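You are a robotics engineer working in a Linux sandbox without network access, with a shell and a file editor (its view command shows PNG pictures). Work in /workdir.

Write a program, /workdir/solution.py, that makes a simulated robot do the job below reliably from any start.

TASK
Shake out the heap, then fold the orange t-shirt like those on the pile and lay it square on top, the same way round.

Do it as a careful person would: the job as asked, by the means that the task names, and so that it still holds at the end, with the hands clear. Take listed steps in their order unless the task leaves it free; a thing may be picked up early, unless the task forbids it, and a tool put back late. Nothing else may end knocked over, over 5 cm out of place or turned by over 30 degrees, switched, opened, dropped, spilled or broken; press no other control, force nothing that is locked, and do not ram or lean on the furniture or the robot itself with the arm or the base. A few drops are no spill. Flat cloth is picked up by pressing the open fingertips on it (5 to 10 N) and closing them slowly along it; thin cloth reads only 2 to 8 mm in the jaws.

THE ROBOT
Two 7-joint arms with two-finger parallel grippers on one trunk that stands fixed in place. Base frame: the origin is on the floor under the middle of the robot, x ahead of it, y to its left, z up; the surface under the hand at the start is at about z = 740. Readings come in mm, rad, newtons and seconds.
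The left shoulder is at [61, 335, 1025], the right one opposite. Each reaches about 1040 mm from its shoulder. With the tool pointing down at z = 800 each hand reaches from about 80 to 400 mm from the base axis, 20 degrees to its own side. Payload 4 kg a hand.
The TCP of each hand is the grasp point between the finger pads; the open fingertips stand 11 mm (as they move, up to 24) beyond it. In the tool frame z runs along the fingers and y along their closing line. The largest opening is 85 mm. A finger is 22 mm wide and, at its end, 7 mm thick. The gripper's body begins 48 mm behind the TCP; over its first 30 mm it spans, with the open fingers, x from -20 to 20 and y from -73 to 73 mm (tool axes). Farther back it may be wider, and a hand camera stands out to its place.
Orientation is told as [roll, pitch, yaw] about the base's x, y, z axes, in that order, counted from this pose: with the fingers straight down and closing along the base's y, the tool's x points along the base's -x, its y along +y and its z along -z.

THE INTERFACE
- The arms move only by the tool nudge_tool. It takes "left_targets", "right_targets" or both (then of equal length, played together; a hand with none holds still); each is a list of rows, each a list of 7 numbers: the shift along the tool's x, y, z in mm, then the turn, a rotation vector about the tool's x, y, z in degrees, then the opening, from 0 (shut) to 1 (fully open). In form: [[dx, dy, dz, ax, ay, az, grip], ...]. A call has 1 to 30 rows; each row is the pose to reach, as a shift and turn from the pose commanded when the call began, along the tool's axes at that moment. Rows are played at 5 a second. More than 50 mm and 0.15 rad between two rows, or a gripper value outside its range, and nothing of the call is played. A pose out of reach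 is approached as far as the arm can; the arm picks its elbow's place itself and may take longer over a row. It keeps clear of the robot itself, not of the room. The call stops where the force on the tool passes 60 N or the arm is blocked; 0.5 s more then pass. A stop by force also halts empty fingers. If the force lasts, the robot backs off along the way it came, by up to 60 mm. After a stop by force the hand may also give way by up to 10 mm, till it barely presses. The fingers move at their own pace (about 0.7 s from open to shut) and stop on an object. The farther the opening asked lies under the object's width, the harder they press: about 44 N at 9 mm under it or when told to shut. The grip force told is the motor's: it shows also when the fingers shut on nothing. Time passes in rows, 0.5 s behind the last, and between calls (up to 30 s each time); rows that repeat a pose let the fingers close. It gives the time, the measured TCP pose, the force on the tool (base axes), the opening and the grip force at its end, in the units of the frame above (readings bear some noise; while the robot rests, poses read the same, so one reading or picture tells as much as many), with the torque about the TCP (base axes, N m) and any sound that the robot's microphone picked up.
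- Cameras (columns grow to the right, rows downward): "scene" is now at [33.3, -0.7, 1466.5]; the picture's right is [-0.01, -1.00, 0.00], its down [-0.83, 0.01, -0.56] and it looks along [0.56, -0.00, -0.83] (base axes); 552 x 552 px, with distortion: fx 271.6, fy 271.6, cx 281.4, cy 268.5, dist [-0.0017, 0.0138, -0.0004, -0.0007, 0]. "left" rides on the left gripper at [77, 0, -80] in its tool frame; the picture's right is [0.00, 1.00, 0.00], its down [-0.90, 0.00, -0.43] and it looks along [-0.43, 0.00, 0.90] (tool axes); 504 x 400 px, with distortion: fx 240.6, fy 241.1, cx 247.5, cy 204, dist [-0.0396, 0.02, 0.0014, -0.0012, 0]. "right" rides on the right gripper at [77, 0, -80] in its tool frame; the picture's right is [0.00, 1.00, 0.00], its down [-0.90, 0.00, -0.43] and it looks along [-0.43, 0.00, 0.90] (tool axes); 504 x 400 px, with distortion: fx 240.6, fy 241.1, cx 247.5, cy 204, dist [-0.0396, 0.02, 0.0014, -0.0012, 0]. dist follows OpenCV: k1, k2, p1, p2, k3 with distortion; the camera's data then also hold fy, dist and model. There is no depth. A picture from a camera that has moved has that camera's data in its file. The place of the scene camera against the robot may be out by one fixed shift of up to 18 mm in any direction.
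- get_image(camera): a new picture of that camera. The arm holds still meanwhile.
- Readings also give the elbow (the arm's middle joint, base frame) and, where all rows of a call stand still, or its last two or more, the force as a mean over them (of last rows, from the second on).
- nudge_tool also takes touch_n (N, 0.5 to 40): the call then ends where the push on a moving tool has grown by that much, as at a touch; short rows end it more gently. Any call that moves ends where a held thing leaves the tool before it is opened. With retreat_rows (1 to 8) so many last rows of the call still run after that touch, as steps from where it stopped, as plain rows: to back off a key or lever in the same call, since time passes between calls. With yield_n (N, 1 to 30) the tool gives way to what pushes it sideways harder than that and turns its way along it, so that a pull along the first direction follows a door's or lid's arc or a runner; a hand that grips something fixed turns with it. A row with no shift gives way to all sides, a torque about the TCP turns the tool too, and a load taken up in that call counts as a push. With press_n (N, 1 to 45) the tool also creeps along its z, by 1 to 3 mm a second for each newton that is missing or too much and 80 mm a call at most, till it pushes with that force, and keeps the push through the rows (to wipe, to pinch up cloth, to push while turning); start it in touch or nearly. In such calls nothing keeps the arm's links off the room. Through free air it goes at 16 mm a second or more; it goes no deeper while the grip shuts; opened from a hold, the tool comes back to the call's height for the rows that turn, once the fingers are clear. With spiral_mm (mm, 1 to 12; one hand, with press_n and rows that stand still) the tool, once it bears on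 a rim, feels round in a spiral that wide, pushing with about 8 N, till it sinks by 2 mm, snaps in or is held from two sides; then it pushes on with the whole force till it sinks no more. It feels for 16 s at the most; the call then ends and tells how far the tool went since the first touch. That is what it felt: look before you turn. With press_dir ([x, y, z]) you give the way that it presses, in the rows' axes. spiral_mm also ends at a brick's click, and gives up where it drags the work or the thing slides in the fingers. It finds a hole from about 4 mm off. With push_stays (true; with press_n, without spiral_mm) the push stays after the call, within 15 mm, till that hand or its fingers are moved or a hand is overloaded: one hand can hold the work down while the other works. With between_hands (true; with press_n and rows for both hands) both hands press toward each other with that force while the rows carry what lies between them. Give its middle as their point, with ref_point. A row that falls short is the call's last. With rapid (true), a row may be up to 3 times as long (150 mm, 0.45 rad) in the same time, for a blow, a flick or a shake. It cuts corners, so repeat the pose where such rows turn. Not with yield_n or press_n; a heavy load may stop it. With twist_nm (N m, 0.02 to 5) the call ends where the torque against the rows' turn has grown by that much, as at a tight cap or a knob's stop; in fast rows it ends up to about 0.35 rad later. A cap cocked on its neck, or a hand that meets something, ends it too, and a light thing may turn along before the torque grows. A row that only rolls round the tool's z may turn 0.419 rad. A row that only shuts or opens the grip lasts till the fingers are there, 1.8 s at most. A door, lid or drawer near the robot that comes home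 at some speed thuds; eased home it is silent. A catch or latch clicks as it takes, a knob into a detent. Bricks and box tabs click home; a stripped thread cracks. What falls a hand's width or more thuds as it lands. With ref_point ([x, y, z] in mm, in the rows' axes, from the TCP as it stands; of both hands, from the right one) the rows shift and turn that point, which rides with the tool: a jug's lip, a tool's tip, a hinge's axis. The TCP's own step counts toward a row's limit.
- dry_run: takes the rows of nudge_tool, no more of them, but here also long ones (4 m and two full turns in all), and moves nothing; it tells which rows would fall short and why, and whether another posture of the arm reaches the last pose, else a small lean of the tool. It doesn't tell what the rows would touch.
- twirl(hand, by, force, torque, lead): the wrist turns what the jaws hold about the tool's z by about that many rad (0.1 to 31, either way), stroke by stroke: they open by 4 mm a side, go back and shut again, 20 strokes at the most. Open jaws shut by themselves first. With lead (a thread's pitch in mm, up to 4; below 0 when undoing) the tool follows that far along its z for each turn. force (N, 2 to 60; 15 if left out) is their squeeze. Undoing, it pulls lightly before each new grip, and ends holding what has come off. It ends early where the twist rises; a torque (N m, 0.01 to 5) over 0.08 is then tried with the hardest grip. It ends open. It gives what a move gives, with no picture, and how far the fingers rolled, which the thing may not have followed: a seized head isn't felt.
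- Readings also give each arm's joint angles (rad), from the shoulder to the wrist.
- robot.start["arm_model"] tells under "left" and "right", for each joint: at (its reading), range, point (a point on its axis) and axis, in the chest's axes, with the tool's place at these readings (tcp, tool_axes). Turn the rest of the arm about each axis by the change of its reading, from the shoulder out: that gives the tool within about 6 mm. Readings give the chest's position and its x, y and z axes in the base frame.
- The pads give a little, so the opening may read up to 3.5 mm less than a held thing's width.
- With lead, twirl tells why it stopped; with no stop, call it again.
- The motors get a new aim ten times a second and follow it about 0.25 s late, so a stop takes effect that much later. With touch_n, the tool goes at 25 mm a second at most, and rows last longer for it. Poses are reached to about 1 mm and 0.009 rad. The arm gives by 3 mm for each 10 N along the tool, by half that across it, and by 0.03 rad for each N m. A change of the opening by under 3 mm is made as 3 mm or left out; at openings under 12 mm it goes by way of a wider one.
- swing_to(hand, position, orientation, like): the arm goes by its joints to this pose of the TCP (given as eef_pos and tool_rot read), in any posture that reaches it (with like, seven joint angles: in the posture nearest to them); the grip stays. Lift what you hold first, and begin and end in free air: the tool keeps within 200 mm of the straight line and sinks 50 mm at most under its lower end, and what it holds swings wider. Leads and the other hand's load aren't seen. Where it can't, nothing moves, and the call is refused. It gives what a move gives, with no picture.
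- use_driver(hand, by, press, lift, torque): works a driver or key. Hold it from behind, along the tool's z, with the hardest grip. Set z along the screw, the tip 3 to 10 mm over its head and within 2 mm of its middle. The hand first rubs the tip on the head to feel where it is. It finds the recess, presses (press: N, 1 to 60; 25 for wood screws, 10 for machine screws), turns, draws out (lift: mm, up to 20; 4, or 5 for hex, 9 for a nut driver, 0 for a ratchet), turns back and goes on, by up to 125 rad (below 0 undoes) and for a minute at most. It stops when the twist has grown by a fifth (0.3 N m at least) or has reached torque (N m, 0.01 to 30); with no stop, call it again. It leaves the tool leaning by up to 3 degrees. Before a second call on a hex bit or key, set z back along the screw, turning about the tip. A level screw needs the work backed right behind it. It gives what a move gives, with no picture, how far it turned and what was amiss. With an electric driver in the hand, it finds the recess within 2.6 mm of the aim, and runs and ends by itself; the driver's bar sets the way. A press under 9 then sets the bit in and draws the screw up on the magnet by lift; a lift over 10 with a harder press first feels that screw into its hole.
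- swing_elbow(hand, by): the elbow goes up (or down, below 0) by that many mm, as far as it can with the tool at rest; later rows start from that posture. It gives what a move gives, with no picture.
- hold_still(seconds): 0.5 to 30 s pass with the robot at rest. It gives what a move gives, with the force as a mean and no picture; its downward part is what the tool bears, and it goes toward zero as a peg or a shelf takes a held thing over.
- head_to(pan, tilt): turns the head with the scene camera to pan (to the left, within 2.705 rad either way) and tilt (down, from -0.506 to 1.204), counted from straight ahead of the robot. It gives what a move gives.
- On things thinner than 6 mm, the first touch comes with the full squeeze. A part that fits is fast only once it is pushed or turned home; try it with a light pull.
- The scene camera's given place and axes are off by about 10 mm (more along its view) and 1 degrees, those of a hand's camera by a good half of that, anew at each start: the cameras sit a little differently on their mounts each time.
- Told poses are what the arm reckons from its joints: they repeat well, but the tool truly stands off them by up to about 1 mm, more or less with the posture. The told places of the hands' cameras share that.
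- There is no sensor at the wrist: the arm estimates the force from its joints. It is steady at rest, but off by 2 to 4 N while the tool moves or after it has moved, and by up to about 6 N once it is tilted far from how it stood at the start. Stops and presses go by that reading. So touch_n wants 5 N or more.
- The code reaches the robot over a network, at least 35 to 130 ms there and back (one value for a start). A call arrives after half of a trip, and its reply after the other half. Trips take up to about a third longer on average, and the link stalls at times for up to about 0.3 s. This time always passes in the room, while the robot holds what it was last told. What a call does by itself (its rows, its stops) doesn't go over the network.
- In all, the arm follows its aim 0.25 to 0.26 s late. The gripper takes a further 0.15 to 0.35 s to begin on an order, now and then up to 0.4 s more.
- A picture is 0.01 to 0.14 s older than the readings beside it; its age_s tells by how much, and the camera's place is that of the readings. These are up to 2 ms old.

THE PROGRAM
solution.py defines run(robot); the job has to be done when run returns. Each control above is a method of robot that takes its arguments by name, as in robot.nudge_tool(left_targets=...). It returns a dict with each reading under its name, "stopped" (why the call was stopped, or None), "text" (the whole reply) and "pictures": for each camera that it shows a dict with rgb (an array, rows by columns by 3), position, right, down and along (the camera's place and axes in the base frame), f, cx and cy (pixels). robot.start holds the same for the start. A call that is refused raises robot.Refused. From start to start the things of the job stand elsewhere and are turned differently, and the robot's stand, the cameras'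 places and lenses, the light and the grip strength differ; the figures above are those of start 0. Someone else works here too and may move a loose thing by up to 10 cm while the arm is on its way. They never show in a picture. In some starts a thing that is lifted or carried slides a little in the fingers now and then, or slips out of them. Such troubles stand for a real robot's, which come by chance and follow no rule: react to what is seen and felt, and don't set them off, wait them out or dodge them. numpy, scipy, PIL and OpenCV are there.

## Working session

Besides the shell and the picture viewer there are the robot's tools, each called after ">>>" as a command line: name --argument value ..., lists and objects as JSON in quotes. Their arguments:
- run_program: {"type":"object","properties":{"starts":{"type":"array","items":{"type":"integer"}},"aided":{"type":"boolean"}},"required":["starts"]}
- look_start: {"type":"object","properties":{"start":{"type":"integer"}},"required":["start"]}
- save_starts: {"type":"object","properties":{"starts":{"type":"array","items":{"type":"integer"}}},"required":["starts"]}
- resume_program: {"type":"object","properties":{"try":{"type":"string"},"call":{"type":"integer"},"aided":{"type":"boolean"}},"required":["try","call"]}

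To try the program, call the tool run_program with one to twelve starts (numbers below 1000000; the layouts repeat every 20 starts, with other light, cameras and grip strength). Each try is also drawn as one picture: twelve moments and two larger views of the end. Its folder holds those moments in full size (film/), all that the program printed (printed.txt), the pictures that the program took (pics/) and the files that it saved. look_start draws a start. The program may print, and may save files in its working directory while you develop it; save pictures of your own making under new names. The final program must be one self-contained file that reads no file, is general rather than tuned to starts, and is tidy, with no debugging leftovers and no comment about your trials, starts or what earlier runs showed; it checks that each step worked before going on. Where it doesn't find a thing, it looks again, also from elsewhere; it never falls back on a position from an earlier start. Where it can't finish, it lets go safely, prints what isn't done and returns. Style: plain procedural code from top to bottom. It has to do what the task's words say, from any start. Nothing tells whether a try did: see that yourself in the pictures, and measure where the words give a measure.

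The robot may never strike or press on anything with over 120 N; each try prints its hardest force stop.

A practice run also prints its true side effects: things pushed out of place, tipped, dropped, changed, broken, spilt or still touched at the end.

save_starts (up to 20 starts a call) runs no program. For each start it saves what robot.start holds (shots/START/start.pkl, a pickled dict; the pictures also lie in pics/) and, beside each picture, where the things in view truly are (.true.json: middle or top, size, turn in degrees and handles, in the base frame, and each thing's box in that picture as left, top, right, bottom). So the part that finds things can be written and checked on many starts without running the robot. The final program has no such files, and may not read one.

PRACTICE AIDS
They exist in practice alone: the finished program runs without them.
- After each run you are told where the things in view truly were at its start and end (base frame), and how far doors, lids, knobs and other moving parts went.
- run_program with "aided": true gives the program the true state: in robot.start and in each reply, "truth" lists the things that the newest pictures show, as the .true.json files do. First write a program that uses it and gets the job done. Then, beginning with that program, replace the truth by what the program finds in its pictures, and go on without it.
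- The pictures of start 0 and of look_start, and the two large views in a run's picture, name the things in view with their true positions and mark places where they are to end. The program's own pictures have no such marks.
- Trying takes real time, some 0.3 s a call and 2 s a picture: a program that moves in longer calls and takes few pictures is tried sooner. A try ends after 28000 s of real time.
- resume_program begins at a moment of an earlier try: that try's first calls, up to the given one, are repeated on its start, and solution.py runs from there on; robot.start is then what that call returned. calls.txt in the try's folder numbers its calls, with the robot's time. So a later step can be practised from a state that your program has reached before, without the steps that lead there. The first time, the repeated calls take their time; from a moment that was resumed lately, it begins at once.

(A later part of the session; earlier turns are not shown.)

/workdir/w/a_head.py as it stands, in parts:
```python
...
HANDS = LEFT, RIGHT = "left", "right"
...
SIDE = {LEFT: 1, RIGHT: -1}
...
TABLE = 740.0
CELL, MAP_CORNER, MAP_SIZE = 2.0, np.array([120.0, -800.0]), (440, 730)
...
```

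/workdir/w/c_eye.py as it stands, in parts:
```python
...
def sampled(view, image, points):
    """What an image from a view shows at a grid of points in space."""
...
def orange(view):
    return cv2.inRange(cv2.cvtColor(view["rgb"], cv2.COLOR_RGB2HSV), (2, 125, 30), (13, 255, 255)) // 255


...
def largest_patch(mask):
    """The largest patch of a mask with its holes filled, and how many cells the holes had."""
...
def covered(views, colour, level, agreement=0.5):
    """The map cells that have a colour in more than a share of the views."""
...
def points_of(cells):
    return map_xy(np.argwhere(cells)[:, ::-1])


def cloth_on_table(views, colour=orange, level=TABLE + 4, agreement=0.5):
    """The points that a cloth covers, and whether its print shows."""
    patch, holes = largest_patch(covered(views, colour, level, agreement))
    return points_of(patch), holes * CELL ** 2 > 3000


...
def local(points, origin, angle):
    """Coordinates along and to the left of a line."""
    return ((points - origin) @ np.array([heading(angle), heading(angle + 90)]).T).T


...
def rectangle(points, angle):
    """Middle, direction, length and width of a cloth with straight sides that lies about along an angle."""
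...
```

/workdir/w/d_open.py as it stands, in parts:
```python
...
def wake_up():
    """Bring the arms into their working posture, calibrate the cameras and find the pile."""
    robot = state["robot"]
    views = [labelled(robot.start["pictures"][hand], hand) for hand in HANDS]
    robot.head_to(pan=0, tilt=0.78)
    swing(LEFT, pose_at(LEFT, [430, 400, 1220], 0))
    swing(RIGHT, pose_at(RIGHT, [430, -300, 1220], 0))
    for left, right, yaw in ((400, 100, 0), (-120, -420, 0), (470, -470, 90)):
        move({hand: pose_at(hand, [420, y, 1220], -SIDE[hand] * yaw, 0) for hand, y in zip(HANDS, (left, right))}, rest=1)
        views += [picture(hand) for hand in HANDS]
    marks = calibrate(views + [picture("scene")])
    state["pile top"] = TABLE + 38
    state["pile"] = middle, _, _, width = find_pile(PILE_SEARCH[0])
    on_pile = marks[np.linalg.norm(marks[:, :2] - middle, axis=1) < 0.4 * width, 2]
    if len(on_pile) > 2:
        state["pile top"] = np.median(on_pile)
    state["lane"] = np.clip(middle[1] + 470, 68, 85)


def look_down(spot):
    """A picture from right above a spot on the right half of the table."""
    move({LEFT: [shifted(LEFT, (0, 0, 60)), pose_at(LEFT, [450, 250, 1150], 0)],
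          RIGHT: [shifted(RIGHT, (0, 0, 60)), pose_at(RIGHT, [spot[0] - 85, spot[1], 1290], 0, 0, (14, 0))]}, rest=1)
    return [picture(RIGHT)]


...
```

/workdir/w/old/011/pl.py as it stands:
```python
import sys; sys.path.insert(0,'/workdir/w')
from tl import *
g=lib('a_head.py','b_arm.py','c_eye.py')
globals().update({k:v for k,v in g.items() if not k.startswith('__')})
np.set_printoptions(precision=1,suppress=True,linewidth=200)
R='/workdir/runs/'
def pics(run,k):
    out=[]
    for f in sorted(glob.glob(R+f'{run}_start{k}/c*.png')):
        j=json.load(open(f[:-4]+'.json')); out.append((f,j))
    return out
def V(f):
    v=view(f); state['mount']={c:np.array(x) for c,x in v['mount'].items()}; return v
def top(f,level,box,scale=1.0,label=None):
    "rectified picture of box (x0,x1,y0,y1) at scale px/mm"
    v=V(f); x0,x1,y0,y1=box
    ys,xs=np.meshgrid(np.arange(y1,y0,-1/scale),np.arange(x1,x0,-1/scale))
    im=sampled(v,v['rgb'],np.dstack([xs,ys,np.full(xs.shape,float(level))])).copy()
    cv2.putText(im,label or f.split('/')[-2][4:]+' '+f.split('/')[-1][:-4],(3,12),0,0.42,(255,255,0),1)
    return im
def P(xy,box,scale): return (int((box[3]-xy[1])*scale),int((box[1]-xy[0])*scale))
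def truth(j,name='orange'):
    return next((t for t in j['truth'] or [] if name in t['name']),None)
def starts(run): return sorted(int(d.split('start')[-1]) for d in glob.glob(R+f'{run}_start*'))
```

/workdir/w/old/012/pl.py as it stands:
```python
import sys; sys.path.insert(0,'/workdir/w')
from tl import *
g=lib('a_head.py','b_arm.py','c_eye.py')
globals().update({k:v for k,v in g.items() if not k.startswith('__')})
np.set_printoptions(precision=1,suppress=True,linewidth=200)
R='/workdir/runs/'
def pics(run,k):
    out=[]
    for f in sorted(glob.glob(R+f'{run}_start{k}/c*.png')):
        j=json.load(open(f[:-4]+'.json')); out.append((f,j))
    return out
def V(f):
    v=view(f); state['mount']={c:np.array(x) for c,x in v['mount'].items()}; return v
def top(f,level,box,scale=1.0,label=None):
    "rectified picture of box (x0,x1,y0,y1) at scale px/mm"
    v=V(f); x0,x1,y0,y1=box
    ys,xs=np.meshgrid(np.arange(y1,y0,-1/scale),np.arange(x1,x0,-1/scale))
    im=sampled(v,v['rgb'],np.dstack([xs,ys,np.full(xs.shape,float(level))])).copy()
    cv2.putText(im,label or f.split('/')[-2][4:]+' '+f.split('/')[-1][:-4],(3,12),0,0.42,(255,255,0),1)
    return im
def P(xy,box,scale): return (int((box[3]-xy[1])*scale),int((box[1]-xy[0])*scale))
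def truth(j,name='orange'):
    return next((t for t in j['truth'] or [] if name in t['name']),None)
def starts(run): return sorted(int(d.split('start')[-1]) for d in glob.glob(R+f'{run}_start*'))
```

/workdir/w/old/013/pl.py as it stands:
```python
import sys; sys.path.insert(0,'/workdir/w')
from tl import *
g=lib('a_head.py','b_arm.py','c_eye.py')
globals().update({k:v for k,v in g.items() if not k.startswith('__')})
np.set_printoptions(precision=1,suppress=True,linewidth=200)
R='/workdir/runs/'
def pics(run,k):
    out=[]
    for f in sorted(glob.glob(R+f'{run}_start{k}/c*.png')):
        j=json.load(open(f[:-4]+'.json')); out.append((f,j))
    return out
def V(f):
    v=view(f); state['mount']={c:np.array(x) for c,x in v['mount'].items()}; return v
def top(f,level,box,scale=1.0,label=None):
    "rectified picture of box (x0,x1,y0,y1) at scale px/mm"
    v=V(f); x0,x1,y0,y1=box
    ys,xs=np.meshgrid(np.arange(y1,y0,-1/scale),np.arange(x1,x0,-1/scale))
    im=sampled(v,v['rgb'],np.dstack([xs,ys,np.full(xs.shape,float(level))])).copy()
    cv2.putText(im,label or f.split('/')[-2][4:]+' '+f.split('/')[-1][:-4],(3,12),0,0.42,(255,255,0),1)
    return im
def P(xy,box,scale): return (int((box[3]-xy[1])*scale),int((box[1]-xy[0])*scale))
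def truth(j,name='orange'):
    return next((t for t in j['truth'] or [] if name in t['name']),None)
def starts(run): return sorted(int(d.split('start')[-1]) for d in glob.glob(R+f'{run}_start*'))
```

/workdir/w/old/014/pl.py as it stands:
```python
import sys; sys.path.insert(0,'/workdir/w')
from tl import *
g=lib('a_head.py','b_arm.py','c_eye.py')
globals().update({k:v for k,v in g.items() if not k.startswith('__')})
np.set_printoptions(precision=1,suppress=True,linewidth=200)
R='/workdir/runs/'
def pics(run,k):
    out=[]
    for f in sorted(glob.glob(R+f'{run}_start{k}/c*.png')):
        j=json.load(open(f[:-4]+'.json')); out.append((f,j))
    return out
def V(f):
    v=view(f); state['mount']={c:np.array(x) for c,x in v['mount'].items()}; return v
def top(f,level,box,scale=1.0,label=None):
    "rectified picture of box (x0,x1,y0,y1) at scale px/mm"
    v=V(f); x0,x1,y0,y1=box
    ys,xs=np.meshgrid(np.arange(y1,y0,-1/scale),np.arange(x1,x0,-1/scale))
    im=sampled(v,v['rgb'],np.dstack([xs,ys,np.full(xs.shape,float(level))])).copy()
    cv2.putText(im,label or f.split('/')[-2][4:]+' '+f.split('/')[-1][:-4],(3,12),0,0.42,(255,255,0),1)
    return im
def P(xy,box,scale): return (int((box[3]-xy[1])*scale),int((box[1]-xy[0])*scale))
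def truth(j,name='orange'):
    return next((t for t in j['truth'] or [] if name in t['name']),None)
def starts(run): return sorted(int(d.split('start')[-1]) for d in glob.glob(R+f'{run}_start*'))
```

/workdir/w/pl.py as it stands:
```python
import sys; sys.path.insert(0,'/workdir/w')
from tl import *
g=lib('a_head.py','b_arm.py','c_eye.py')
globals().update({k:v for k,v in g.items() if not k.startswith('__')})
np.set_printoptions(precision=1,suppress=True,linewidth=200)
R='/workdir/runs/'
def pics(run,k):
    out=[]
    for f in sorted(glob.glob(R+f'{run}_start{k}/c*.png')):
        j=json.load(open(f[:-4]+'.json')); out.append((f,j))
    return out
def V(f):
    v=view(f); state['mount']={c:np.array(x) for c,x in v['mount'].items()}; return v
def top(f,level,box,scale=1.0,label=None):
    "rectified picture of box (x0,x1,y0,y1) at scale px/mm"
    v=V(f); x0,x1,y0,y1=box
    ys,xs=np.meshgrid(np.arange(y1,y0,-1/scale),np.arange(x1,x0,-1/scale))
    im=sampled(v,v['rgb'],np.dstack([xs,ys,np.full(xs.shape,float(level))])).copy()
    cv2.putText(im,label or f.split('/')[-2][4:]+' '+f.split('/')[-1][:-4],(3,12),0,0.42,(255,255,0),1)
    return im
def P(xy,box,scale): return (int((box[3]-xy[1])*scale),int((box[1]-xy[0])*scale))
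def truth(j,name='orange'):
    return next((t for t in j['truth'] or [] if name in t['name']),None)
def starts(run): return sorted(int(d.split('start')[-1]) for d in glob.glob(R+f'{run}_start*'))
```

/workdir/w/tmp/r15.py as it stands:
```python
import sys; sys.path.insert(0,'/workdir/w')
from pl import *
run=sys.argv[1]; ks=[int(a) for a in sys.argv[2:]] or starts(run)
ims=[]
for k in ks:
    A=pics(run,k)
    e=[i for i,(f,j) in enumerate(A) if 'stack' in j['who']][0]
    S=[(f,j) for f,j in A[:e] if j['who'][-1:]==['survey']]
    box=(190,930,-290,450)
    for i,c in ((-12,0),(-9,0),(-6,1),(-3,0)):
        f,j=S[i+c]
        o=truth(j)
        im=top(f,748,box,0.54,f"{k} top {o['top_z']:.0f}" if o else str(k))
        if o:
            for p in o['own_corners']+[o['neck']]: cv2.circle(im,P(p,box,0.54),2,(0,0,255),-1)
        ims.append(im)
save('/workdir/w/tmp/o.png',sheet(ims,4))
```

View /workdir/w/tmp/o.png

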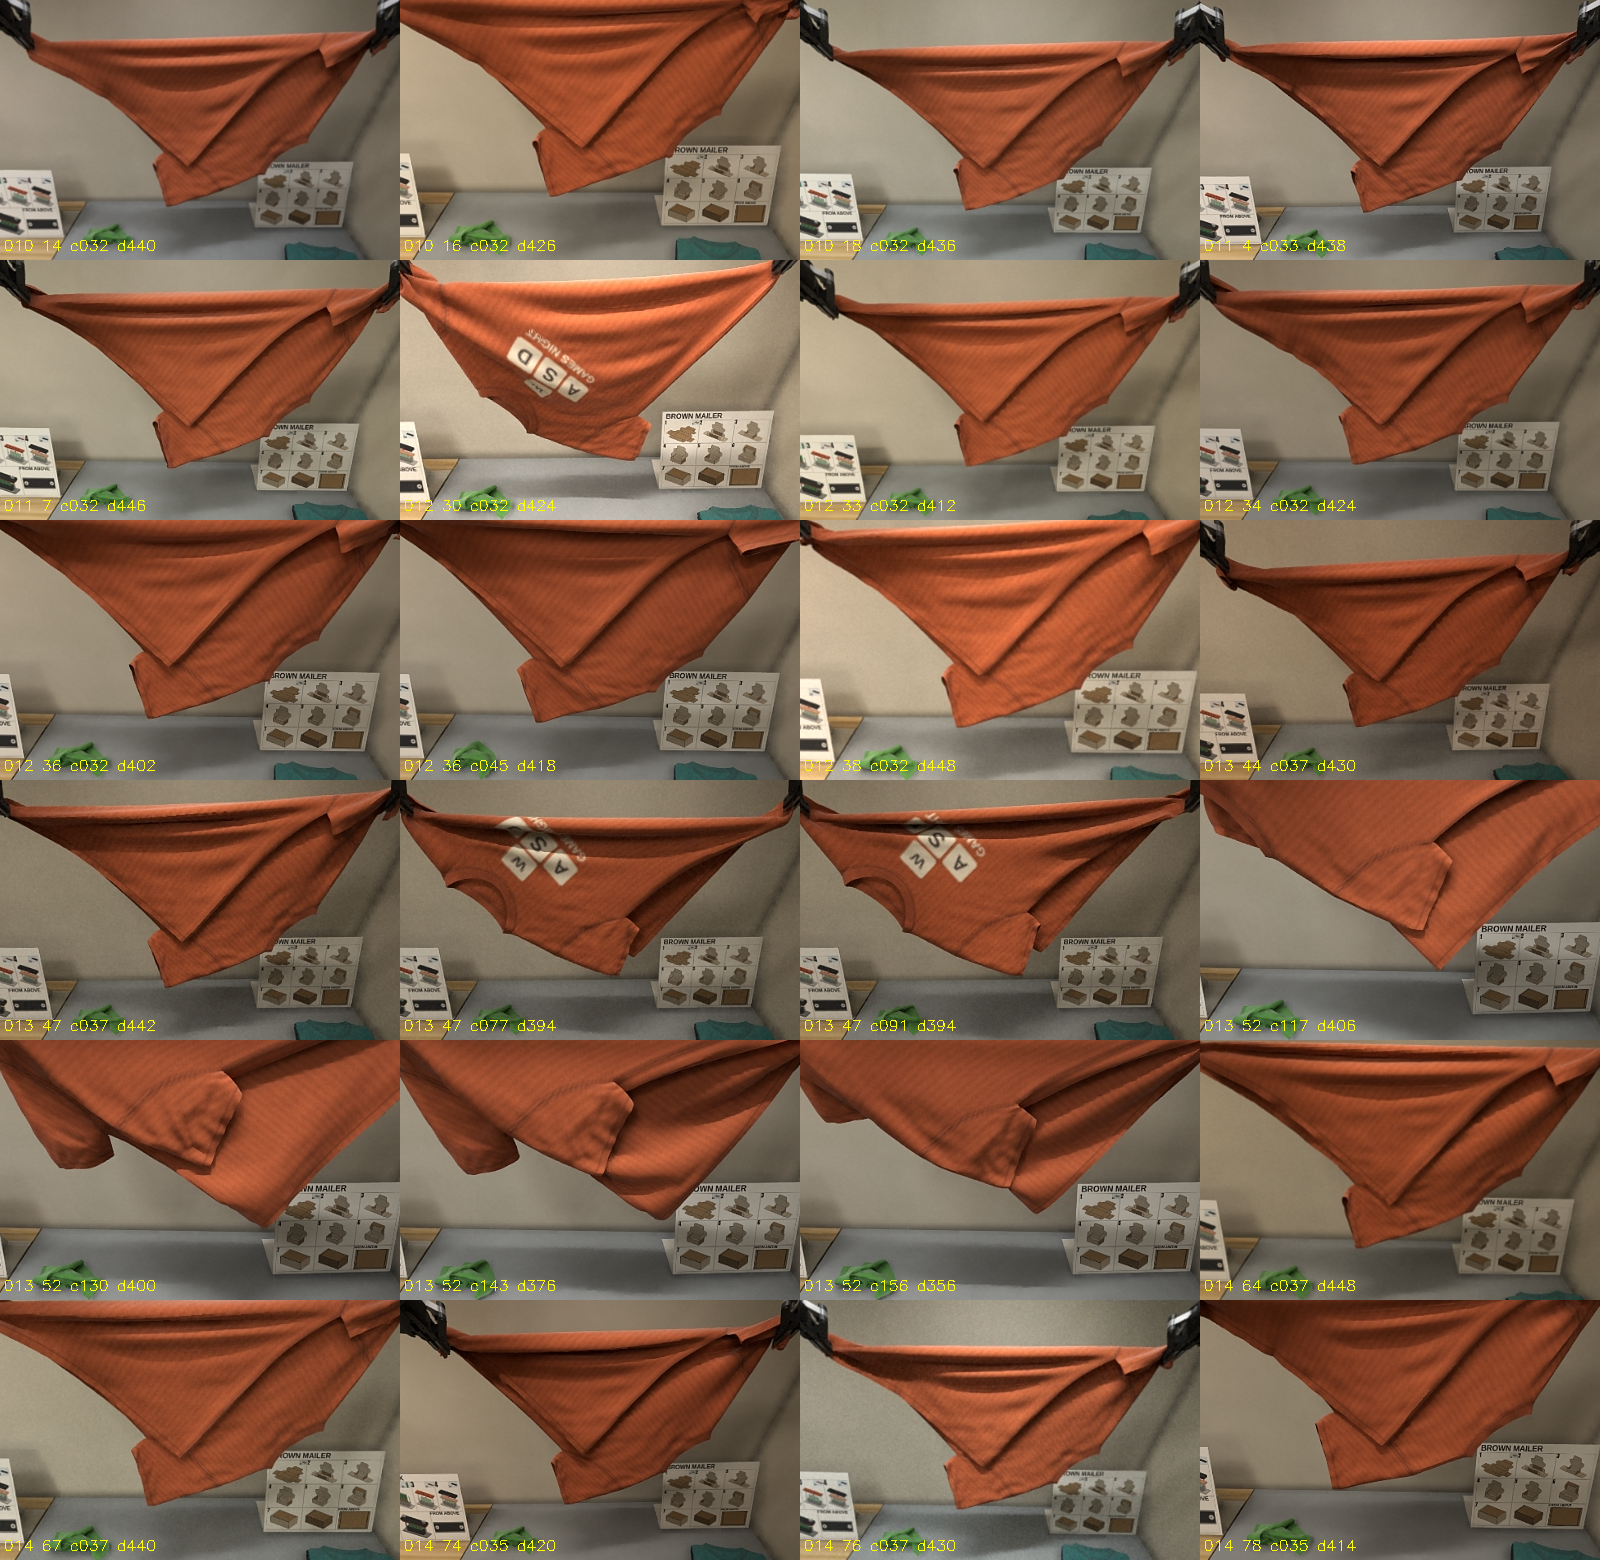

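```bash
cd /workdir/w; cat > tmp/r20.py <<'E'
import sys; sys.path.insert(0,'/workdir/w')
from pl import *
for run in sys.argv[1:]:
  for k in starts(run):
    A=pics(run,k)
    for n,(f,j) in enumerate(A):
        if 'hold_up' in j['who']:
            v=V(f); top_=1410;x=660
            ys, depths = np.meshgrid(np.arange(-600, 600, CELL), np.arange(-60, top_ - TABLE + 60, CELL))
            P3=np.dstack([np.full(ys.shape, x), ys, top_ - depths])
            mask = sampled(v, orange(v), P3); patch,_=largest_patch(mask)
            ol=np.c_[ys[patch],depths[patch]]; apex=y,d=ol[ol[:,1].argmax()]
            T=np.array([j['tips'][h] for h in HANDS]); sp=np.linalg.norm(T[0]-T[1])
            o=truth(j)
            if not o: continue
            C=np.array(o['own_corners']); nm=['H0','H1','S0','S1']
            held=[nm[np.linalg.norm(C-t,axis=1).argmin()]+':%d'%np.linalg.norm(C-t,axis=1).min() for t in T]
            bottom=np.ptp(ol[ol[:,1]>d-90,0]); body=np.ptp(ol[abs(ol[:,1]-min(330,d))<60,0])
            hollow=[int(max(np.linalg.norm(ol-p,axis=1).min() for p in np.linspace([SIDE[h]*sp/2,0],apex,9)[2:-2])) for h in HANDS]
            kind=held[0][0]+held[1][0]
            print(kind,'span %d depth %d y %d bottom %d body %d'%(sp,d,y,bottom,body),'hollow',hollow,held,nm[C[:,2].argmin()],run,k,f[-14:-10])
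E
python3 tmp/r20.py 011 012 013 014 | sort -k1,1 -k5,5n | sed "s/'//g"
cat > tmp/r21.py <<'E'
import sys,re; sys.path.insert(0,'/workdir/w')
from pl import *
def tips_apart(pts,m,a):
    al,ac=local(pts,m,a)
    return np.ptp([ac[s*ac>15][al[s*ac>15]>al[s*ac>15].max()-3].mean() for s in (1,-1)])
for run in sys.argv[1:]:
  for k in starts(run):
    A=pics(run,k)
    F=[f for f,j in A if j['who'][-2:]==['faults','look_down']]
    P0=[f for f,j in A if j['who'][-3:]==['stack','find_pile','look_down']]
    if not F: continue
    pp=cloth_on_table([V(P0[0])],teal,779)[0]; m,a,l,w=rectangle(pp,0)
    v=V(F[0]); pts,pr=cloth_on_table([v],level=799); m2,a2,l2,w2=rectangle(pts,a)
    def pw(view,col,lev,m,a):
        raw=covered([view],col,lev); p,_=largest_patch(raw); h=cv2.morphologyEx(np.uint8(p&(raw==0)),cv2.MORPH_OPEN,np.ones((4,4))); al,ac=local(points_of(h),m,a); return int(np.ptp(ac)),int(np.ptp(al)),int(h.sum()*4)
    al,ac=local(pts,m,a); oh=np.array([al.max(),-al.min(),ac.max(),-ac.min()])-np.repeat([l,w],2)/2
    print(run,k,'tips pile %d shirt %d'%(tips_apart(pp,m,a),tips_apart(pts,m2,a2)),'print',pw(V(P0[0]),teal,779,m,a),pw(v,orange,812,m2,a2),'over',oh.round(),'excess',(oh[::2]+oh[1::2]).round(),'pile %.0f %.0f'%(l,w))
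E
python3 tmp/r21.py 013 014
```

```text
HH span 438 depth 578 y -76 bottom 542 body 534 hollow [1, 1] [H1:41, H0:23] S0 012 36 c070
HH span 439 depth 582 y -220 bottom 528 body 508 hollow [1, 16] [H0:19, H1:22] S0 012 33 c058
HH span 451 depth 584 y -4 bottom 544 body 474 hollow [1, 1] [H0:6, H1:24] S0 014 64 c062
HH span 447 depth 590 y -4 bottom 554 body 512 hollow [1, 1] [H0:49, H1:26] S0 012 34 c058
HH span 451 depth 590 y -16 bottom 520 body 472 hollow [1, 1] [H0:43, H1:26] S0 014 74 c060
HH span 454 depth 592 y 134 bottom 508 body 478 hollow [0, 0] [H0:14, H1:27] S0 011 5 c058
HH span 436 depth 596 y -50 bottom 536 body 492 hollow [1, 1] [H0:14, H1:37] S0 011 4 c058
HH span 450 depth 604 y -24 bottom 534 body 472 hollow [1, 1] [H0:40, H1:30] S0 014 76 c062
HH span 444 depth 606 y 70 bottom 468 body 472 hollow [1, 1] [H0:24, H1:29] S0 013 49 c064
HH span 449 depth 606 y -66 bottom 548 body 468 hollow [1, 1] [H1:21, H0:20] S0 013 47 c064
HH span 428 depth 608 y -30 bottom 546 body 484 hollow [0, 0] [H0:38, H1:31] S0 014 67 c062
HH span 439 depth 612 y 112 bottom 514 body 474 hollow [1, 1] [H0:23, H1:30] S0 012 38 c058
HH span 462 depth 612 y -96 bottom 544 body 476 hollow [1, 1] [H0:25, H1:33] S1 011 6 c059
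HH span 465 depth 612 y -46 bottom 546 body 472 hollow [1, 1] [H0:22, H1:15] S0 013 47 c130
HH span 441 depth 614 y 100 bottom 532 body 478 hollow [1, 1] [H0:4, H1:28] S0 011 7 c058
HH span 435 depth 616 y 106 bottom 488 body 460 hollow [1, 1] [H0:27, H1:21] S0 013 52 c064
HH span 442 depth 618 y 68 bottom 538 body 468 hollow [1, 1] [H0:22, H1:29] S0 013 44 c062
HH span 446 depth 618 y -70 bottom 516 body 486 hollow [1, 1] [H0:18, H1:31] S0 013 41 c064
HH span 427 depth 620 y -52 bottom 520 body 538 hollow [1, 1] [H0:9, H1:13] S0 012 20 c059
HH span 458 depth 620 y 68 bottom 556 body 482 hollow [1, 1] [H0:19, H1:28] S0 014 73 c060
HH span 441 depth 622 y -60 bottom 554 body 480 hollow [1, 1] [H0:25, H1:32] S0 011 12 c057
HH span 439 depth 624 y 64 bottom 504 body 478 hollow [0, 0] [H0:18, H1:35] S1 013 40 c064
HH span 450 depth 624 y -34 bottom 584 body 498 hollow [0, 0] [H0:11, H1:26] S0 011 3 c058
HH span 460 depth 624 y -30 bottom 508 body 486 hollow [0, 0] [H0:19, H1:30] S0 014 66 c062
HH span 445 depth 626 y -60 bottom 532 body 494 hollow [1, 1] [H0:16, H1:27] S0 013 51 c064
HH span 449 depth 626 y -68 bottom 556 body 468 hollow [1, 1] [H0:20, H1:27] S0 012 39 c058
HH span 450 depth 626 y 48 bottom 502 body 486 hollow [1, 1] [H0:25, H1:38] S1 012 29 c059
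HH span 430 depth 630 y -44 bottom 518 body 472 hollow [1, 1] [H0:19, H1:27] S0 013 59 c062
HH span 438 depth 630 y -68 bottom 512 body 506 hollow [1, 1] [H0:27, H1:34] S1 013 57 c064
HH span 436 depth 634 y -54 bottom 546 body 484 hollow [1, 1] [H0:21, H1:24] S0 014 65 c064
HH span 449 depth 634 y -86 bottom 494 body 510 hollow [1, 1] [H0:18, H1:33] S1 013 42 c064
HH span 428 depth 636 y -76 bottom 504 body 482 hollow [1, 1] [H0:27, H1:32] S0 012 23 c057
HH span 445 depth 638 y 52 bottom 506 body 484 hollow [1, 1] [H0:19, H1:32] S1 014 63 c062
HH span 441 depth 640 y -36 bottom 596 body 492 hollow [0, 0] [H0:15, H1:31] S0 013 55 c064
HH span 451 depth 644 y -62 bottom 588 body 482 hollow [1, 1] [H0:19, H1:31] S1 012 26 c057
HH span 468 depth 644 y 66 bottom 352 body 436 hollow [1, 1] [H0:28, H1:45] S0 013 44 c107
HH span 469 depth 646 y 76 bottom 488 body 460 hollow [1, 1] [H0:5, H1:14] S0 013 44 c077
HH span 456 depth 654 y 62 bottom 472 body 472 hollow [1, 1] [H0:10, H1:31] S0 011 1 c058
HH span 442 depth 656 y -66 bottom 570 body 464 hollow [0, 0] [H0:22, H1:24] S1 011 2 c059
HH span 431 depth 658 y -62 bottom 464 body 478 hollow [1, 1] [H0:16, H1:32] S0 014 70 c062
HH span 431 depth 658 y -68 bottom 546 body 468 hollow [1, 1] [H0:25, H1:30] S0 011 10 c058
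HH span 451 depth 658 y -60 bottom 566 body 468 hollow [1, 1] [H0:10, H1:29] S0 012 37 c058
HH span 465 depth 658 y -60 bottom 568 body 472 hollow [1, 1] [H0:5, H1:27] S0 012 28 c058
HH span 472 depth 660 y 50 bottom 464 body 462 hollow [1, 1] [H0:8, H1:20] S1 013 44 c092
HH span 425 depth 664 y 48 bottom 418 body 466 hollow [1, 1] [H0:16, H1:32] S1 013 45 c064
HH span 462 depth 668 y 86 bottom 560 body 490 hollow [1, 1] [H0:30, H1:31] S0 011 15 c057
HH span 441 depth 672 y -84 bottom 580 body 466 hollow [0, 0] [H0:12, H1:27] S1 014 68 c062
HH span 415 depth 674 y -88 bottom 528 body 466 hollow [1, 1] [H0:17, H1:24] S0 011 11 c059
HH span 444 depth 674 y -66 bottom 576 body 522 hollow [1, 1] [H0:20, H1:33] S0 012 36 c111
HH span 438 depth 676 y -78 bottom 566 body 494 hollow [1, 1] [H0:25, H1:32] S0 014 72 c064
HH span 445 depth 678 y -34 bottom 560 body 468 hollow [1, 1] [H0:27, H1:24] S0 012 30 c058
HH span 432 depth 684 y -54 bottom 572 body 486 hollow [1, 1] [H0:29, H1:28] S0 014 78 c118
HH span 453 depth 716 y -58 bottom 562 body 488 hollow [1, 1] [H0:19, H1:28] S1 011 17 c057
HS span 742 depth 402 y 122 bottom 274 body 366 hollow [95, 1] [H0:14, S0:18] S1 012 36 c032
HS span 767 depth 412 y 116 bottom 274 body 358 hollow [99, 1] [H0:15, S0:17] S1 012 33 c032
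HS span 714 depth 414 y 168 bottom 312 body 390 hollow [54, 1] [H0:46, S0:23] S1 014 78 c035
HS span 778 depth 418 y 164 bottom 308 body 392 hollow [94, 1] [H0:16, S0:21] S1 012 36 c045
HS span 730 depth 420 y 128 bottom 280 body 368 hollow [80, 1] [H0:3, S0:23] S1 014 74 c035
HS span 776 depth 424 y 130 bottom 276 body 370 hollow [91, 1] [H0:27, S0:15] S1 012 34 c032
HS span 754 depth 430 y 136 bottom 278 body 380 hollow [89, 1] [H0:27, S0:24] S1 013 44 c037
HS span 768 depth 430 y 136 bottom 272 body 384 hollow [95, 1] [H0:3, S0:19] S1 014 76 c037
HS span 776 depth 438 y 114 bottom 250 body 370 hollow [94, 1] [H0:5, S0:17] S1 011 4 c033
HS span 779 depth 440 y 124 bottom 254 body 380 hollow [94, 1] [H0:17, S0:19] S1 014 67 c037
HS span 778 depth 442 y 116 bottom 248 body 376 hollow [104, 1] [H0:5, S0:18] S1 013 47 c037
HS span 779 depth 446 y 102 bottom 256 body 378 hollow [95, 1] [H0:4, S0:17] S1 011 7 c032
HS span 737 depth 448 y 120 bottom 252 body 380 hollow [81, 0] [H0:16, S0:23] S1 012 38 c032
HS span 778 depth 448 y 110 bottom 250 body 374 hollow [89, 0] [H0:10, S0:24] S1 014 64 c037
HS span 772 depth 458 y 96 bottom 232 body 378 hollow [89, 1] [H0:14, S0:16] S1 014 73 c035
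SH span 749 depth 356 y -98 bottom 228 body 218 hollow [1, 3] [S1:134, H1:27] H0 013 52 c156
SH span 762 depth 376 y -164 bottom 202 body 230 hollow [1, 6] [S1:253, H1:18] H0 013 52 c143
SH span 766 depth 394 y -56 bottom 264 body 344 hollow [1, 23] [S0:99, H0:20] S1 013 47 c077
SH span 776 depth 394 y -72 bottom 244 body 352 hollow [1, 37] [S0:111, H0:11] S1 013 47 c091
SH span 744 depth 400 y -174 bottom 194 body 270 hollow [0, 0] [S1:237, H1:12] H0 013 52 c130
SH span 727 depth 406 y -108 bottom 148 body 224 hollow [10, 1] [S1:94, H1:11] H0 013 52 c117
SH span 687 depth 424 y -120 bottom 308 body 366 hollow [1, 61] [S0:29, H0:26] S1 012 30 c032
SH span 777 depth 450 y -170 bottom 280 body 400 hollow [1, 89] [S0:29, H0:25] S1 012 20 c033
SH span 740 depth 466 y -148 bottom 290 body 416 hollow [1, 80] [S0:30, H0:21] S1 011 3 c032
SH span 754 depth 466 y -150 bottom 292 body 420 hollow [1, 81] [S0:29, H0:8] S1 011 1 c032
SH span 778 depth 468 y -150 bottom 290 body 414 hollow [1, 84] [S0:30, H0:10] S1 013 42 c038
SH span 756 depth 470 y -166 bottom 326 body 482 hollow [1, 95] [S0:25, H0:8] S1 012 39 c032
SH span 751 depth 472 y -148 bottom 290 body 434 hollow [1, 103] [S0:31, H0:22] S1 013 52 c038
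SH span 749 depth 478 y -154 bottom 286 body 430 hollow [1, 85] [S0:33, H0:17] S1 014 63 c036
SH span 735 depth 480 y -144 bottom 320 body 478 hollow [0, 81] [S0:26, H0:16] S1 011 15 c032
SH span 756 depth 482 y -154 bottom 286 body 440 hollow [1, 101] [S0:28, H0:19] S1 012 37 c032
SH span 779 depth 482 y -148 bottom 234 body 412 hollow [1, 105] [S0:38, H0:11] S1 013 47 c104
SH span 766 depth 484 y -154 bottom 286 body 440 hollow [1, 93] [S0:32, H0:14] S1 011 2 c033
SH span 775 depth 484 y -142 bottom 286 body 450 hollow [1, 103] [S0:32, H0:17] S1 011 10 c032
SH span 748 depth 486 y -158 bottom 320 body 484 hollow [1, 88] [S0:27, H0:5] S1 011 5 c032
SH span 770 depth 488 y -182 bottom 292 body 482 hollow [1, 90] [S0:28, H0:16] S1 011 12 c032
SH span 770 depth 488 y -218 bottom 256 body 446 hollow [1, 69] [S0:32, H0:26] S1 012 36 c084
SH span 773 depth 490 y -146 bottom 278 body 436 hollow [1, 103] [S0:29, H0:20] S1 011 11 c033
SH span 759 depth 496 y -168 bottom 266 body 442 hollow [0, 95] [S0:30, H0:20] S1 014 66 c036
SH span 778 depth 496 y -154 bottom 298 body 494 hollow [0, 80] [S0:27, H0:22] S1 013 41 c038
SH span 711 depth 498 y -134 bottom 228 body 394 hollow [1, 74] [S0:27, H0:26] S1 013 59 c036
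SH span 742 depth 498 y -166 bottom 288 body 486 hollow [1, 88] [S0:27, H0:22] S1 014 70 c036
SH span 779 depth 498 y -138 bottom 264 body 428 hollow [1, 78] [S0:29, H0:11] S1 013 45 c038
SH span 728 depth 500 y -78 bottom 236 body 406 hollow [1, 81] [S0:31, H0:30] S1 014 78 c092
SH span 756 depth 500 y -134 bottom 238 body 410 hollow [1, 96] [S0:30, H0:14] S1 014 68 c036
SH span 777 depth 500 y -154 bottom 266 body 452 hollow [1, 83] [S0:26, H0:2] S1 014 65 c038
SH span 721 depth 502 y -152 bottom 258 body 430 hollow [1, 81] [S0:28, H0:18] S1 013 49 c038
SH span 748 depth 502 y -132 bottom 196 body 392 hollow [1, 98] [S0:28, H0:11] S1 013 51 c038
SH span 769 depth 502 y -166 bottom 244 body 440 hollow [1, 103] [S0:31, H0:30] S1 013 40 c038
SH span 780 depth 502 y -188 bottom 260 body 466 hollow [1, 91] [S0:26, H0:20] S1 011 6 c033
SH span 751 depth 504 y -138 bottom 218 body 406 hollow [1, 90] [S0:29, H0:22] S1 014 72 c038
SH span 750 depth 506 y -174 bottom 274 body 492 hollow [1, 100] [S0:27, H0:24] S1 012 28 c032
SH span 744 depth 508 y -204 bottom 270 body 502 hollow [1, 88] [S0:24, H0:24] S1 012 23 c032
SH span 776 depth 510 y -182 bottom 252 body 470 hollow [1, 99] [S0:27, H0:24] S1 012 29 c033
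SH span 755 depth 512 y -162 bottom 264 body 490 hollow [0, 97] [S0:26, H0:24] S1 011 17 c032
SH span 752 depth 514 y -142 bottom 234 body 422 hollow [1, 94] [S0:29, H0:1] S1 013 55 c038
SH span 777 depth 518 y -192 bottom 236 body 446 hollow [1, 94] [S0:31, H0:9] S1 013 57 c038
SH span 736 depth 520 y -202 bottom 244 body 468 hollow [1, 87] [S0:29, H0:18] S1 012 26 c032
SS span 593 depth 478 y -140 bottom 454 body 476 hollow [1, 49] [S1:70, S0:45] H1 014 78 c069
SS span 676 depth 478 y 258 bottom 462 body 472 hollow [52, 1] [S0:31, S1:30] H0 013 52 c049
SS span 683 depth 478 y -180 bottom 482 body 492 hollow [1, 60] [S0:30, S1:31] H0 011 3 c043
SS span 691 depth 480 y -166 bottom 470 body 482 hollow [0, 68] [S0:28, S1:26] H0 011 5 c043
SS span 705 depth 480 y -176 bottom 464 body 472 hollow [0, 77] [S0:26, S1:17] H0 012 39 c043
SS span 681 depth 482 y -148 bottom 460 body 474 hollow [1, 68] [S0:28, S1:25] H0 013 49 c049
SS span 680 depth 484 y -200 bottom 482 body 488 hollow [1, 49] [S0:30, S1:19] H0 012 20 c044
SS span 682 depth 486 y -176 bottom 470 body 478 hollow [1, 62] [S0:28, S1:21] H0 011 15 c043
SS span 705 depth 486 y 210 bottom 462 body 468 hollow [51, 1] [S1:17, S0:22] H0 012 36 c056
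SS span 655 depth 488 y -160 bottom 472 body 488 hollow [1, 58] [S0:30, S1:29] H0 012 30 c043
SS span 667 depth 494 y 162 bottom 444 body 450 hollow [53, 1] [S1:13, S0:22] H0 012 38 c043
SS span 658 depth 496 y -168 bottom 472 body 480 hollow [0, 58] [S0:28, S1:26] H0 013 59 c047
SS span 673 depth 496 y -170 bottom 460 body 470 hollow [0, 58] [S0:30, S1:15] H0 011 1 c043
SS span 697 depth 496 y -172 bottom 474 body 480 hollow [0, 69] [S0:31, S1:26] H0 014 66 c047
SS span 665 depth 498 y -166 bottom 464 body 474 hollow [1, 60] [S0:29, S1:17] H0 012 37 c043
SS span 647 depth 502 y 162 bottom 442 body 456 hollow [49, 1] [S1:14, S0:16] H0 012 33 c043
SS span 685 depth 502 y -192 bottom 458 body 470 hollow [1, 68] [S0:47, S1:13] H0 013 47 c115
SS span 646 depth 506 y 150 bottom 438 body 458 hollow [43, 1] [S1:24, S0:22] H0 014 74 c046
SS span 660 depth 506 y -168 bottom 464 body 482 hollow [1, 51] [S0:27, S1:29] H0 012 28 c043
SS span 693 depth 506 y -210 bottom 460 body 470 hollow [1, 65] [S0:32, S1:16] H0 013 42 c049
SS span 663 depth 508 y 144 bottom 460 body 472 hollow [43, 1] [S1:21, S0:23] H0 014 78 c046
SS span 667 depth 508 y 182 bottom 448 body 460 hollow [52, 1] [S1:19, S0:17] H0 013 47 c048
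SS span 692 depth 508 y -176 bottom 482 body 488 hollow [1, 72] [S0:27, S1:23] H0 014 70 c047
SS span 697 depth 508 y -202 bottom 466 body 474 hollow [1, 60] [S0:28, S1:26] H0 013 41 c049
SS span 643 depth 510 y -160 bottom 466 body 476 hollow [1, 53] [S0:28, S1:26] H0 013 51 c049
SS span 660 depth 510 y -172 bottom 454 body 470 hollow [1, 53] [S0:34, S1:21] H0 014 63 c047
SS span 664 depth 510 y -174 bottom 470 body 480 hollow [1, 61] [S0:29, S1:26] H0 014 72 c049
SS span 664 depth 510 y 164 bottom 440 body 456 hollow [55, 1] [S1:19, S0:25] H0 013 44 c048
SS span 668 depth 510 y -166 bottom 472 body 484 hollow [1, 58] [S0:30, S1:31] H0 013 55 c049
SS span 707 depth 512 y -208 bottom 466 body 476 hollow [0, 63] [S0:27, S1:15] H0 014 65 c049
SS span 699 depth 514 y -172 bottom 456 body 472 hollow [1, 63] [S0:28, S1:26] H0 011 12 c043
SS span 631 depth 516 y -170 bottom 450 body 468 hollow [1, 38] [S0:32, S1:37] H0 011 2 c044
SS span 653 depth 516 y 182 bottom 454 body 464 hollow [46, 1] [S1:32, S0:13] H0 012 34 c043
SS span 659 depth 516 y -168 bottom 466 body 480 hollow [1, 55] [S0:30, S1:16] H0 011 11 c044
SS span 661 depth 516 y 172 bottom 450 body 458 hollow [55, 1] [S1:20, S0:15] H0 011 4 c044
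SS span 669 depth 516 y -168 bottom 472 body 480 hollow [1, 64] [S0:30, S1:17] H0 014 68 c047
SS span 708 depth 516 y 228 bottom 476 body 474 hollow [69, 1] [S0:27, S1:18] H0 011 6 c044
SS span 647 depth 518 y 160 bottom 440 body 456 hollow [42, 1] [S1:26, S0:23] H0 014 64 c048
SS span 666 depth 518 y 162 bottom 446 body 460 hollow [51, 1] [S1:25, S0:19] H0 014 76 c048
SS span 681 depth 520 y -208 bottom 468 body 474 hollow [1, 54] [S0:30, S1:25] H0 013 45 c049
SS span 667 depth 522 y 172 bottom 456 body 462 hollow [57, 1] [S1:16, S0:16] H0 011 7 c043
SS span 686 depth 524 y -210 bottom 472 body 478 hollow [1, 61] [S0:29, S1:20] H0 012 26 c043
SS span 594 depth 526 y 152 bottom 448 body 460 hollow [11, 1] [S0:19, S1:32] H0 014 78 c103
SS span 659 depth 526 y 164 bottom 452 body 464 hollow [45, 1] [S1:19, S0:14] H0 014 73 c046
SS span 656 depth 530 y -164 bottom 474 body 486 hollow [1, 53] [S0:26, S1:21] H0 011 17 c043
SS span 608 depth 540 y -182 bottom 466 body 480 hollow [1, 28] [S0:33, S1:54] H0 011 10 c043
SS span 630 depth 546 y -174 bottom 460 body 478 hollow [1, 30] [S0:28, S1:54] H0 012 29 c044
SS span 660 depth 546 y 188 bottom 442 body 458 hollow [48, 1] [S1:31, S0:19] H0 014 67 c048
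SS span 616 depth 550 y -174 bottom 466 body 484 hollow [1, 28] [S0:31, S1:53] H0 013 40 c049
SS span 624 depth 560 y -200 bottom 454 body 496 hollow [0, 10] [S0:33, S1:66] H0 012 36 c095
SS span 625 depth 574 y -190 bottom 496 body 502 hollow [1, 30] [S0:24, S1:53] H0 012 23 c043
SS span 612 depth 582 y -216 bottom 468 body 476 hollow [1, 21] [S0:31, S1:74] H0 013 57 c049
013 40 tips pile 135 shirt 146 print (191, 163, 21308) (176, 153, 15060) over [ 8.  0. 21.  7.] excess [ 9. 28.] pile 350 269
013 41 tips pile 135 shirt 148 print (186, 159, 19400) (171, 150, 14416) over [  3. -14.  15.  19.] excess [-11.  34.] pile 350 269
013 42 tips pile 136 shirt 138 print (186, 159, 19448) (171, 150, 13940) over [ 5. -8.  9.  7.] excess [-3. 16.] pile 350 269
013 45 tips pile 135 shirt 146 print (188, 161, 21676) (171, 144, 12108) over [-3.  5. 16. 29.] excess [ 2. 45.] pile 347 264
013 49 tips pile 138 shirt 133 print (186, 161, 19040) (178, 152, 15712) over [ 2.  2. -5. 11.] excess [4. 6.] pile 354 274
013 51 tips pile 140 shirt 148 print (189, 162, 19952) (176, 155, 14912) over [6. 4. 4. 1.] excess [9. 5.] pile 356 276
013 55 tips pile 137 shirt 143 print (187, 161, 19664) (178, 157, 16512) over [ 5. -9.  3. 16.] excess [-4. 20.] pile 354 274
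013 57 tips pile 137 shirt 141 print (187, 161, 19748) (176, 148, 14804) over [ 8.  1.  2. 16.] excess [ 9. 18.] pile 352 273
013 59 tips pile 136 shirt 145 print (189, 161, 19684) (170, 153, 15328) over [ 6.  5.  8. -2.] excess [11.  6.] pile 352 272
014 63 tips pile 133 shirt 147 print (188, 162, 20348) (172, 148, 13084) over [ 9.  2. -3. -2.] excess [11. -5.] pile 349 269
014 64 tips pile 135 shirt 139 print (185, 160, 20036) (174, 147, 12948) over [  4. -10.   3.  14.] excess [-7. 17.] pile 348 267
014 65 tips pile 136 shirt 133 print (184, 159, 19384) (168, 153, 15452) over [ 4.  6.  3. -4.] excess [10. -1.] pile 350 272
014 66 tips pile 136 shirt 119 print (192, 164, 21216) (167, 155, 14280) over [ 7.  6. -2. 13.] excess [13. 11.] pile 351 271
014 67 tips pile 136 shirt 87 print (188, 158, 18404) (164, 154, 13596) over [ 8. -1. -7. -1.] excess [ 6. -8.] pile 353 273
014 68 tips pile 135 shirt 111 print (185, 157, 18688) (173, 155, 15984) over [ 8. -2. -1.  7.] excess [6. 6.] pile 351 271
014 70 tips pile 133 shirt 144 print (187, 158, 20260) (168, 147, 13140) over [ 5. -4. -4. 15.] excess [ 1. 12.] pile 344 266
014 72 tips pile 134 shirt 147 print (185, 160, 19548) (175, 150, 15304) over [ 4.  4. -2.  1.] excess [ 7. -1.] pile 353 270
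014 73 tips pile 137 shirt 147 print (188, 159, 18984) (170, 153, 15160) over [11. -0. 10.  3.] excess [11. 13.] pile 355 273
014 74 tips pile 136 shirt 125 print (191, 165, 22112) (168, 118, 11236) over [ 9. -4.  2.  3.] excess [5. 5.] pile 346 265
014 76 tips pile 137 shirt 144 print (186, 161, 18880) (175, 156, 16168) over [10. -0.  2.  9.] excess [ 9. 12.] pile 353 272
```

```bash
cd /workdir/w; python3 tmp/r15.py 014 72 76 70 74; python3 tmp/r7.py 014; grep -B8 -A3 TROUBLE ../runs/014_start63/log.txt | cut -c1-220
```

```text
63 strip [45,-36,0] packet [36,-38,-3] da -1.7 hang [70,-44,16] dz -5 over [33,-58,-2] mid [175.   2.] neck [206.  -1.] z 810.0 LAID [46,-71,-4]
64 strip [57,-11,-2] packet [65,-22,-2] da 0.3 hang [100,-55,5] dz -4 over [49,-95,-18] mid [168.   1.] neck [194. -17.] z 814.0 LAID [53,-96,-3]
65 strip [42,-38,-1] packet [53,-41,0] da 0.1 hang [100,-14,12] dz -6 over [53,-32,-4] mid [165.  -1.] neck [190.  -5.] z 814.0 LAID [64,-47,0]
66 strip [20,-25,0] packet [13,-23,-6] da -2.0 hang [48,-57,5] dz -5 over [14,-90,1] mid [168.  -1.] neck [193.   1.] z 815.0 LAID [27,-94,-3]
67 strip [44,-27,-1] packet [47,-27,-3] da -0.8 hang [77,-20,5] dz -4 over [8,-59,10] mid [173.  -1.] neck [218.   9.] z 827.0 LAID [21,-73,8]
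68 strip [31,-32,0] packet [48,-40,-4] da -1.6 hang [67,-61,6] dz -14 over [31,-77,-20] mid [173.   0.] neck [176. -20.] z 825.0 LAID [31,-123,-22]
70 strip [27,-19,-3] packet [35,-22,-5] da -1.0 hang [73,-64,2] dz -8 over [34,-85,5] mid [172.   1.] neck [235.   6.] z 812.0 LAID [44,-94,-9]
72 strip [19,-52,4] packet [43,-65,-1] da -2.1 hang [67,-41,19] dz -8 over [60,-45,10] mid [171.  -2.] neck [188.   9.] z 809.0 LAID [56,-63,-6]
73 strip [43,-39,0] packet [39,-41,0] da -0.2 hang [100,-46,6] dz -7 over [82,-52,25] mid [171.  -0.] neck [215.  25.] z 803.0 LAID [80,-62,1]
74 strip [61,-11,-2] packet [74,-10,-3] da -0.7 hang [104,-17,17] dz -2 over [35,-58,-6] mid [166.  -2.] neck [239.  -8.] z 820.0 LAID [48,-63,7]
76 strip [25,-36,-2] packet [46,-26,-6] da -1.5 hang [91,-55,9] dz -4 over [44,-82,8] mid [171.  -1.] neck [238.   7.] z 816.0 LAID [60,-98,-7]
  > fold_side(<79158 pts [ 218. -216.]..[910. 344.]>, 0, left)
  < collar_offset = -2
  < fold_line = ([215.6 187.6], -0.3)
#72 [149.6|2162] fold_side |l [429, 479, 1201, 0, 0, 0] F[1, 2, 0] o0.0 g22 rows 3 J[0.2,0.3,0.8] [1.1,0.2,0.5]
#73 [152.8|2165] fold_side |r [387, 338, 952, 14, 3, 10] F[0, -3, 0] o42.9 g0 rows 6 J[0.2,0.3,0.8] [1.2,1.2,0.3]
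  > pinch({right: [388.8 337.4 778.9  13.8   2.4   9.7   0.5]}, {right: [-0. -1.]})
#74 [154.8|2174] pinch<fold_side |r [388, 338, 778, 14, 3, 10] F[0, -2, 1] o42.9 g0 rows 5 J[0.2,0.3,0.8] [1.3,1.2,0.3]
#75 [157.9|2223] pinch<fold_side |r [392, 320, 769, 13, 3, 10] F[-1, 2, 7] o0.0 g24 rows 10 J[0.2,0.3,0.8] [1.3,1.2,0.3]
  TROUBLE in pinch: a pinch caught no cloth
#76 [160.9|2253] let_go |l [429, 480, 1201, 0, 0, 0] F[2, 1, 0] o42.4 g0 |r [392, 320, 770, 13, 3, 10] F[3, 0, 1] o42.4 g0 rows 1 J[0.2,0.3,0.8] [1.3,1.2,0.3]
#77 [163.3|2264] survey |l [481, 216, 1279, 25, 0, 0] F[1, 1, 1] o0.0 g23 |r [482, -88, 1272, 25, 0, 0] F[0, -2, 0] o0.0 g25 rows 8 J[0.7,0.0,0.4] [1.0,0.2,0.5]
#78 [163.3|2265] survey shot left own [[884, 299, 742], [912, -161, 755], [396, -154, 741], [354, 290, 741]] neck [237.0, 47.0, 742.0] open 0.91 top 765.0
```

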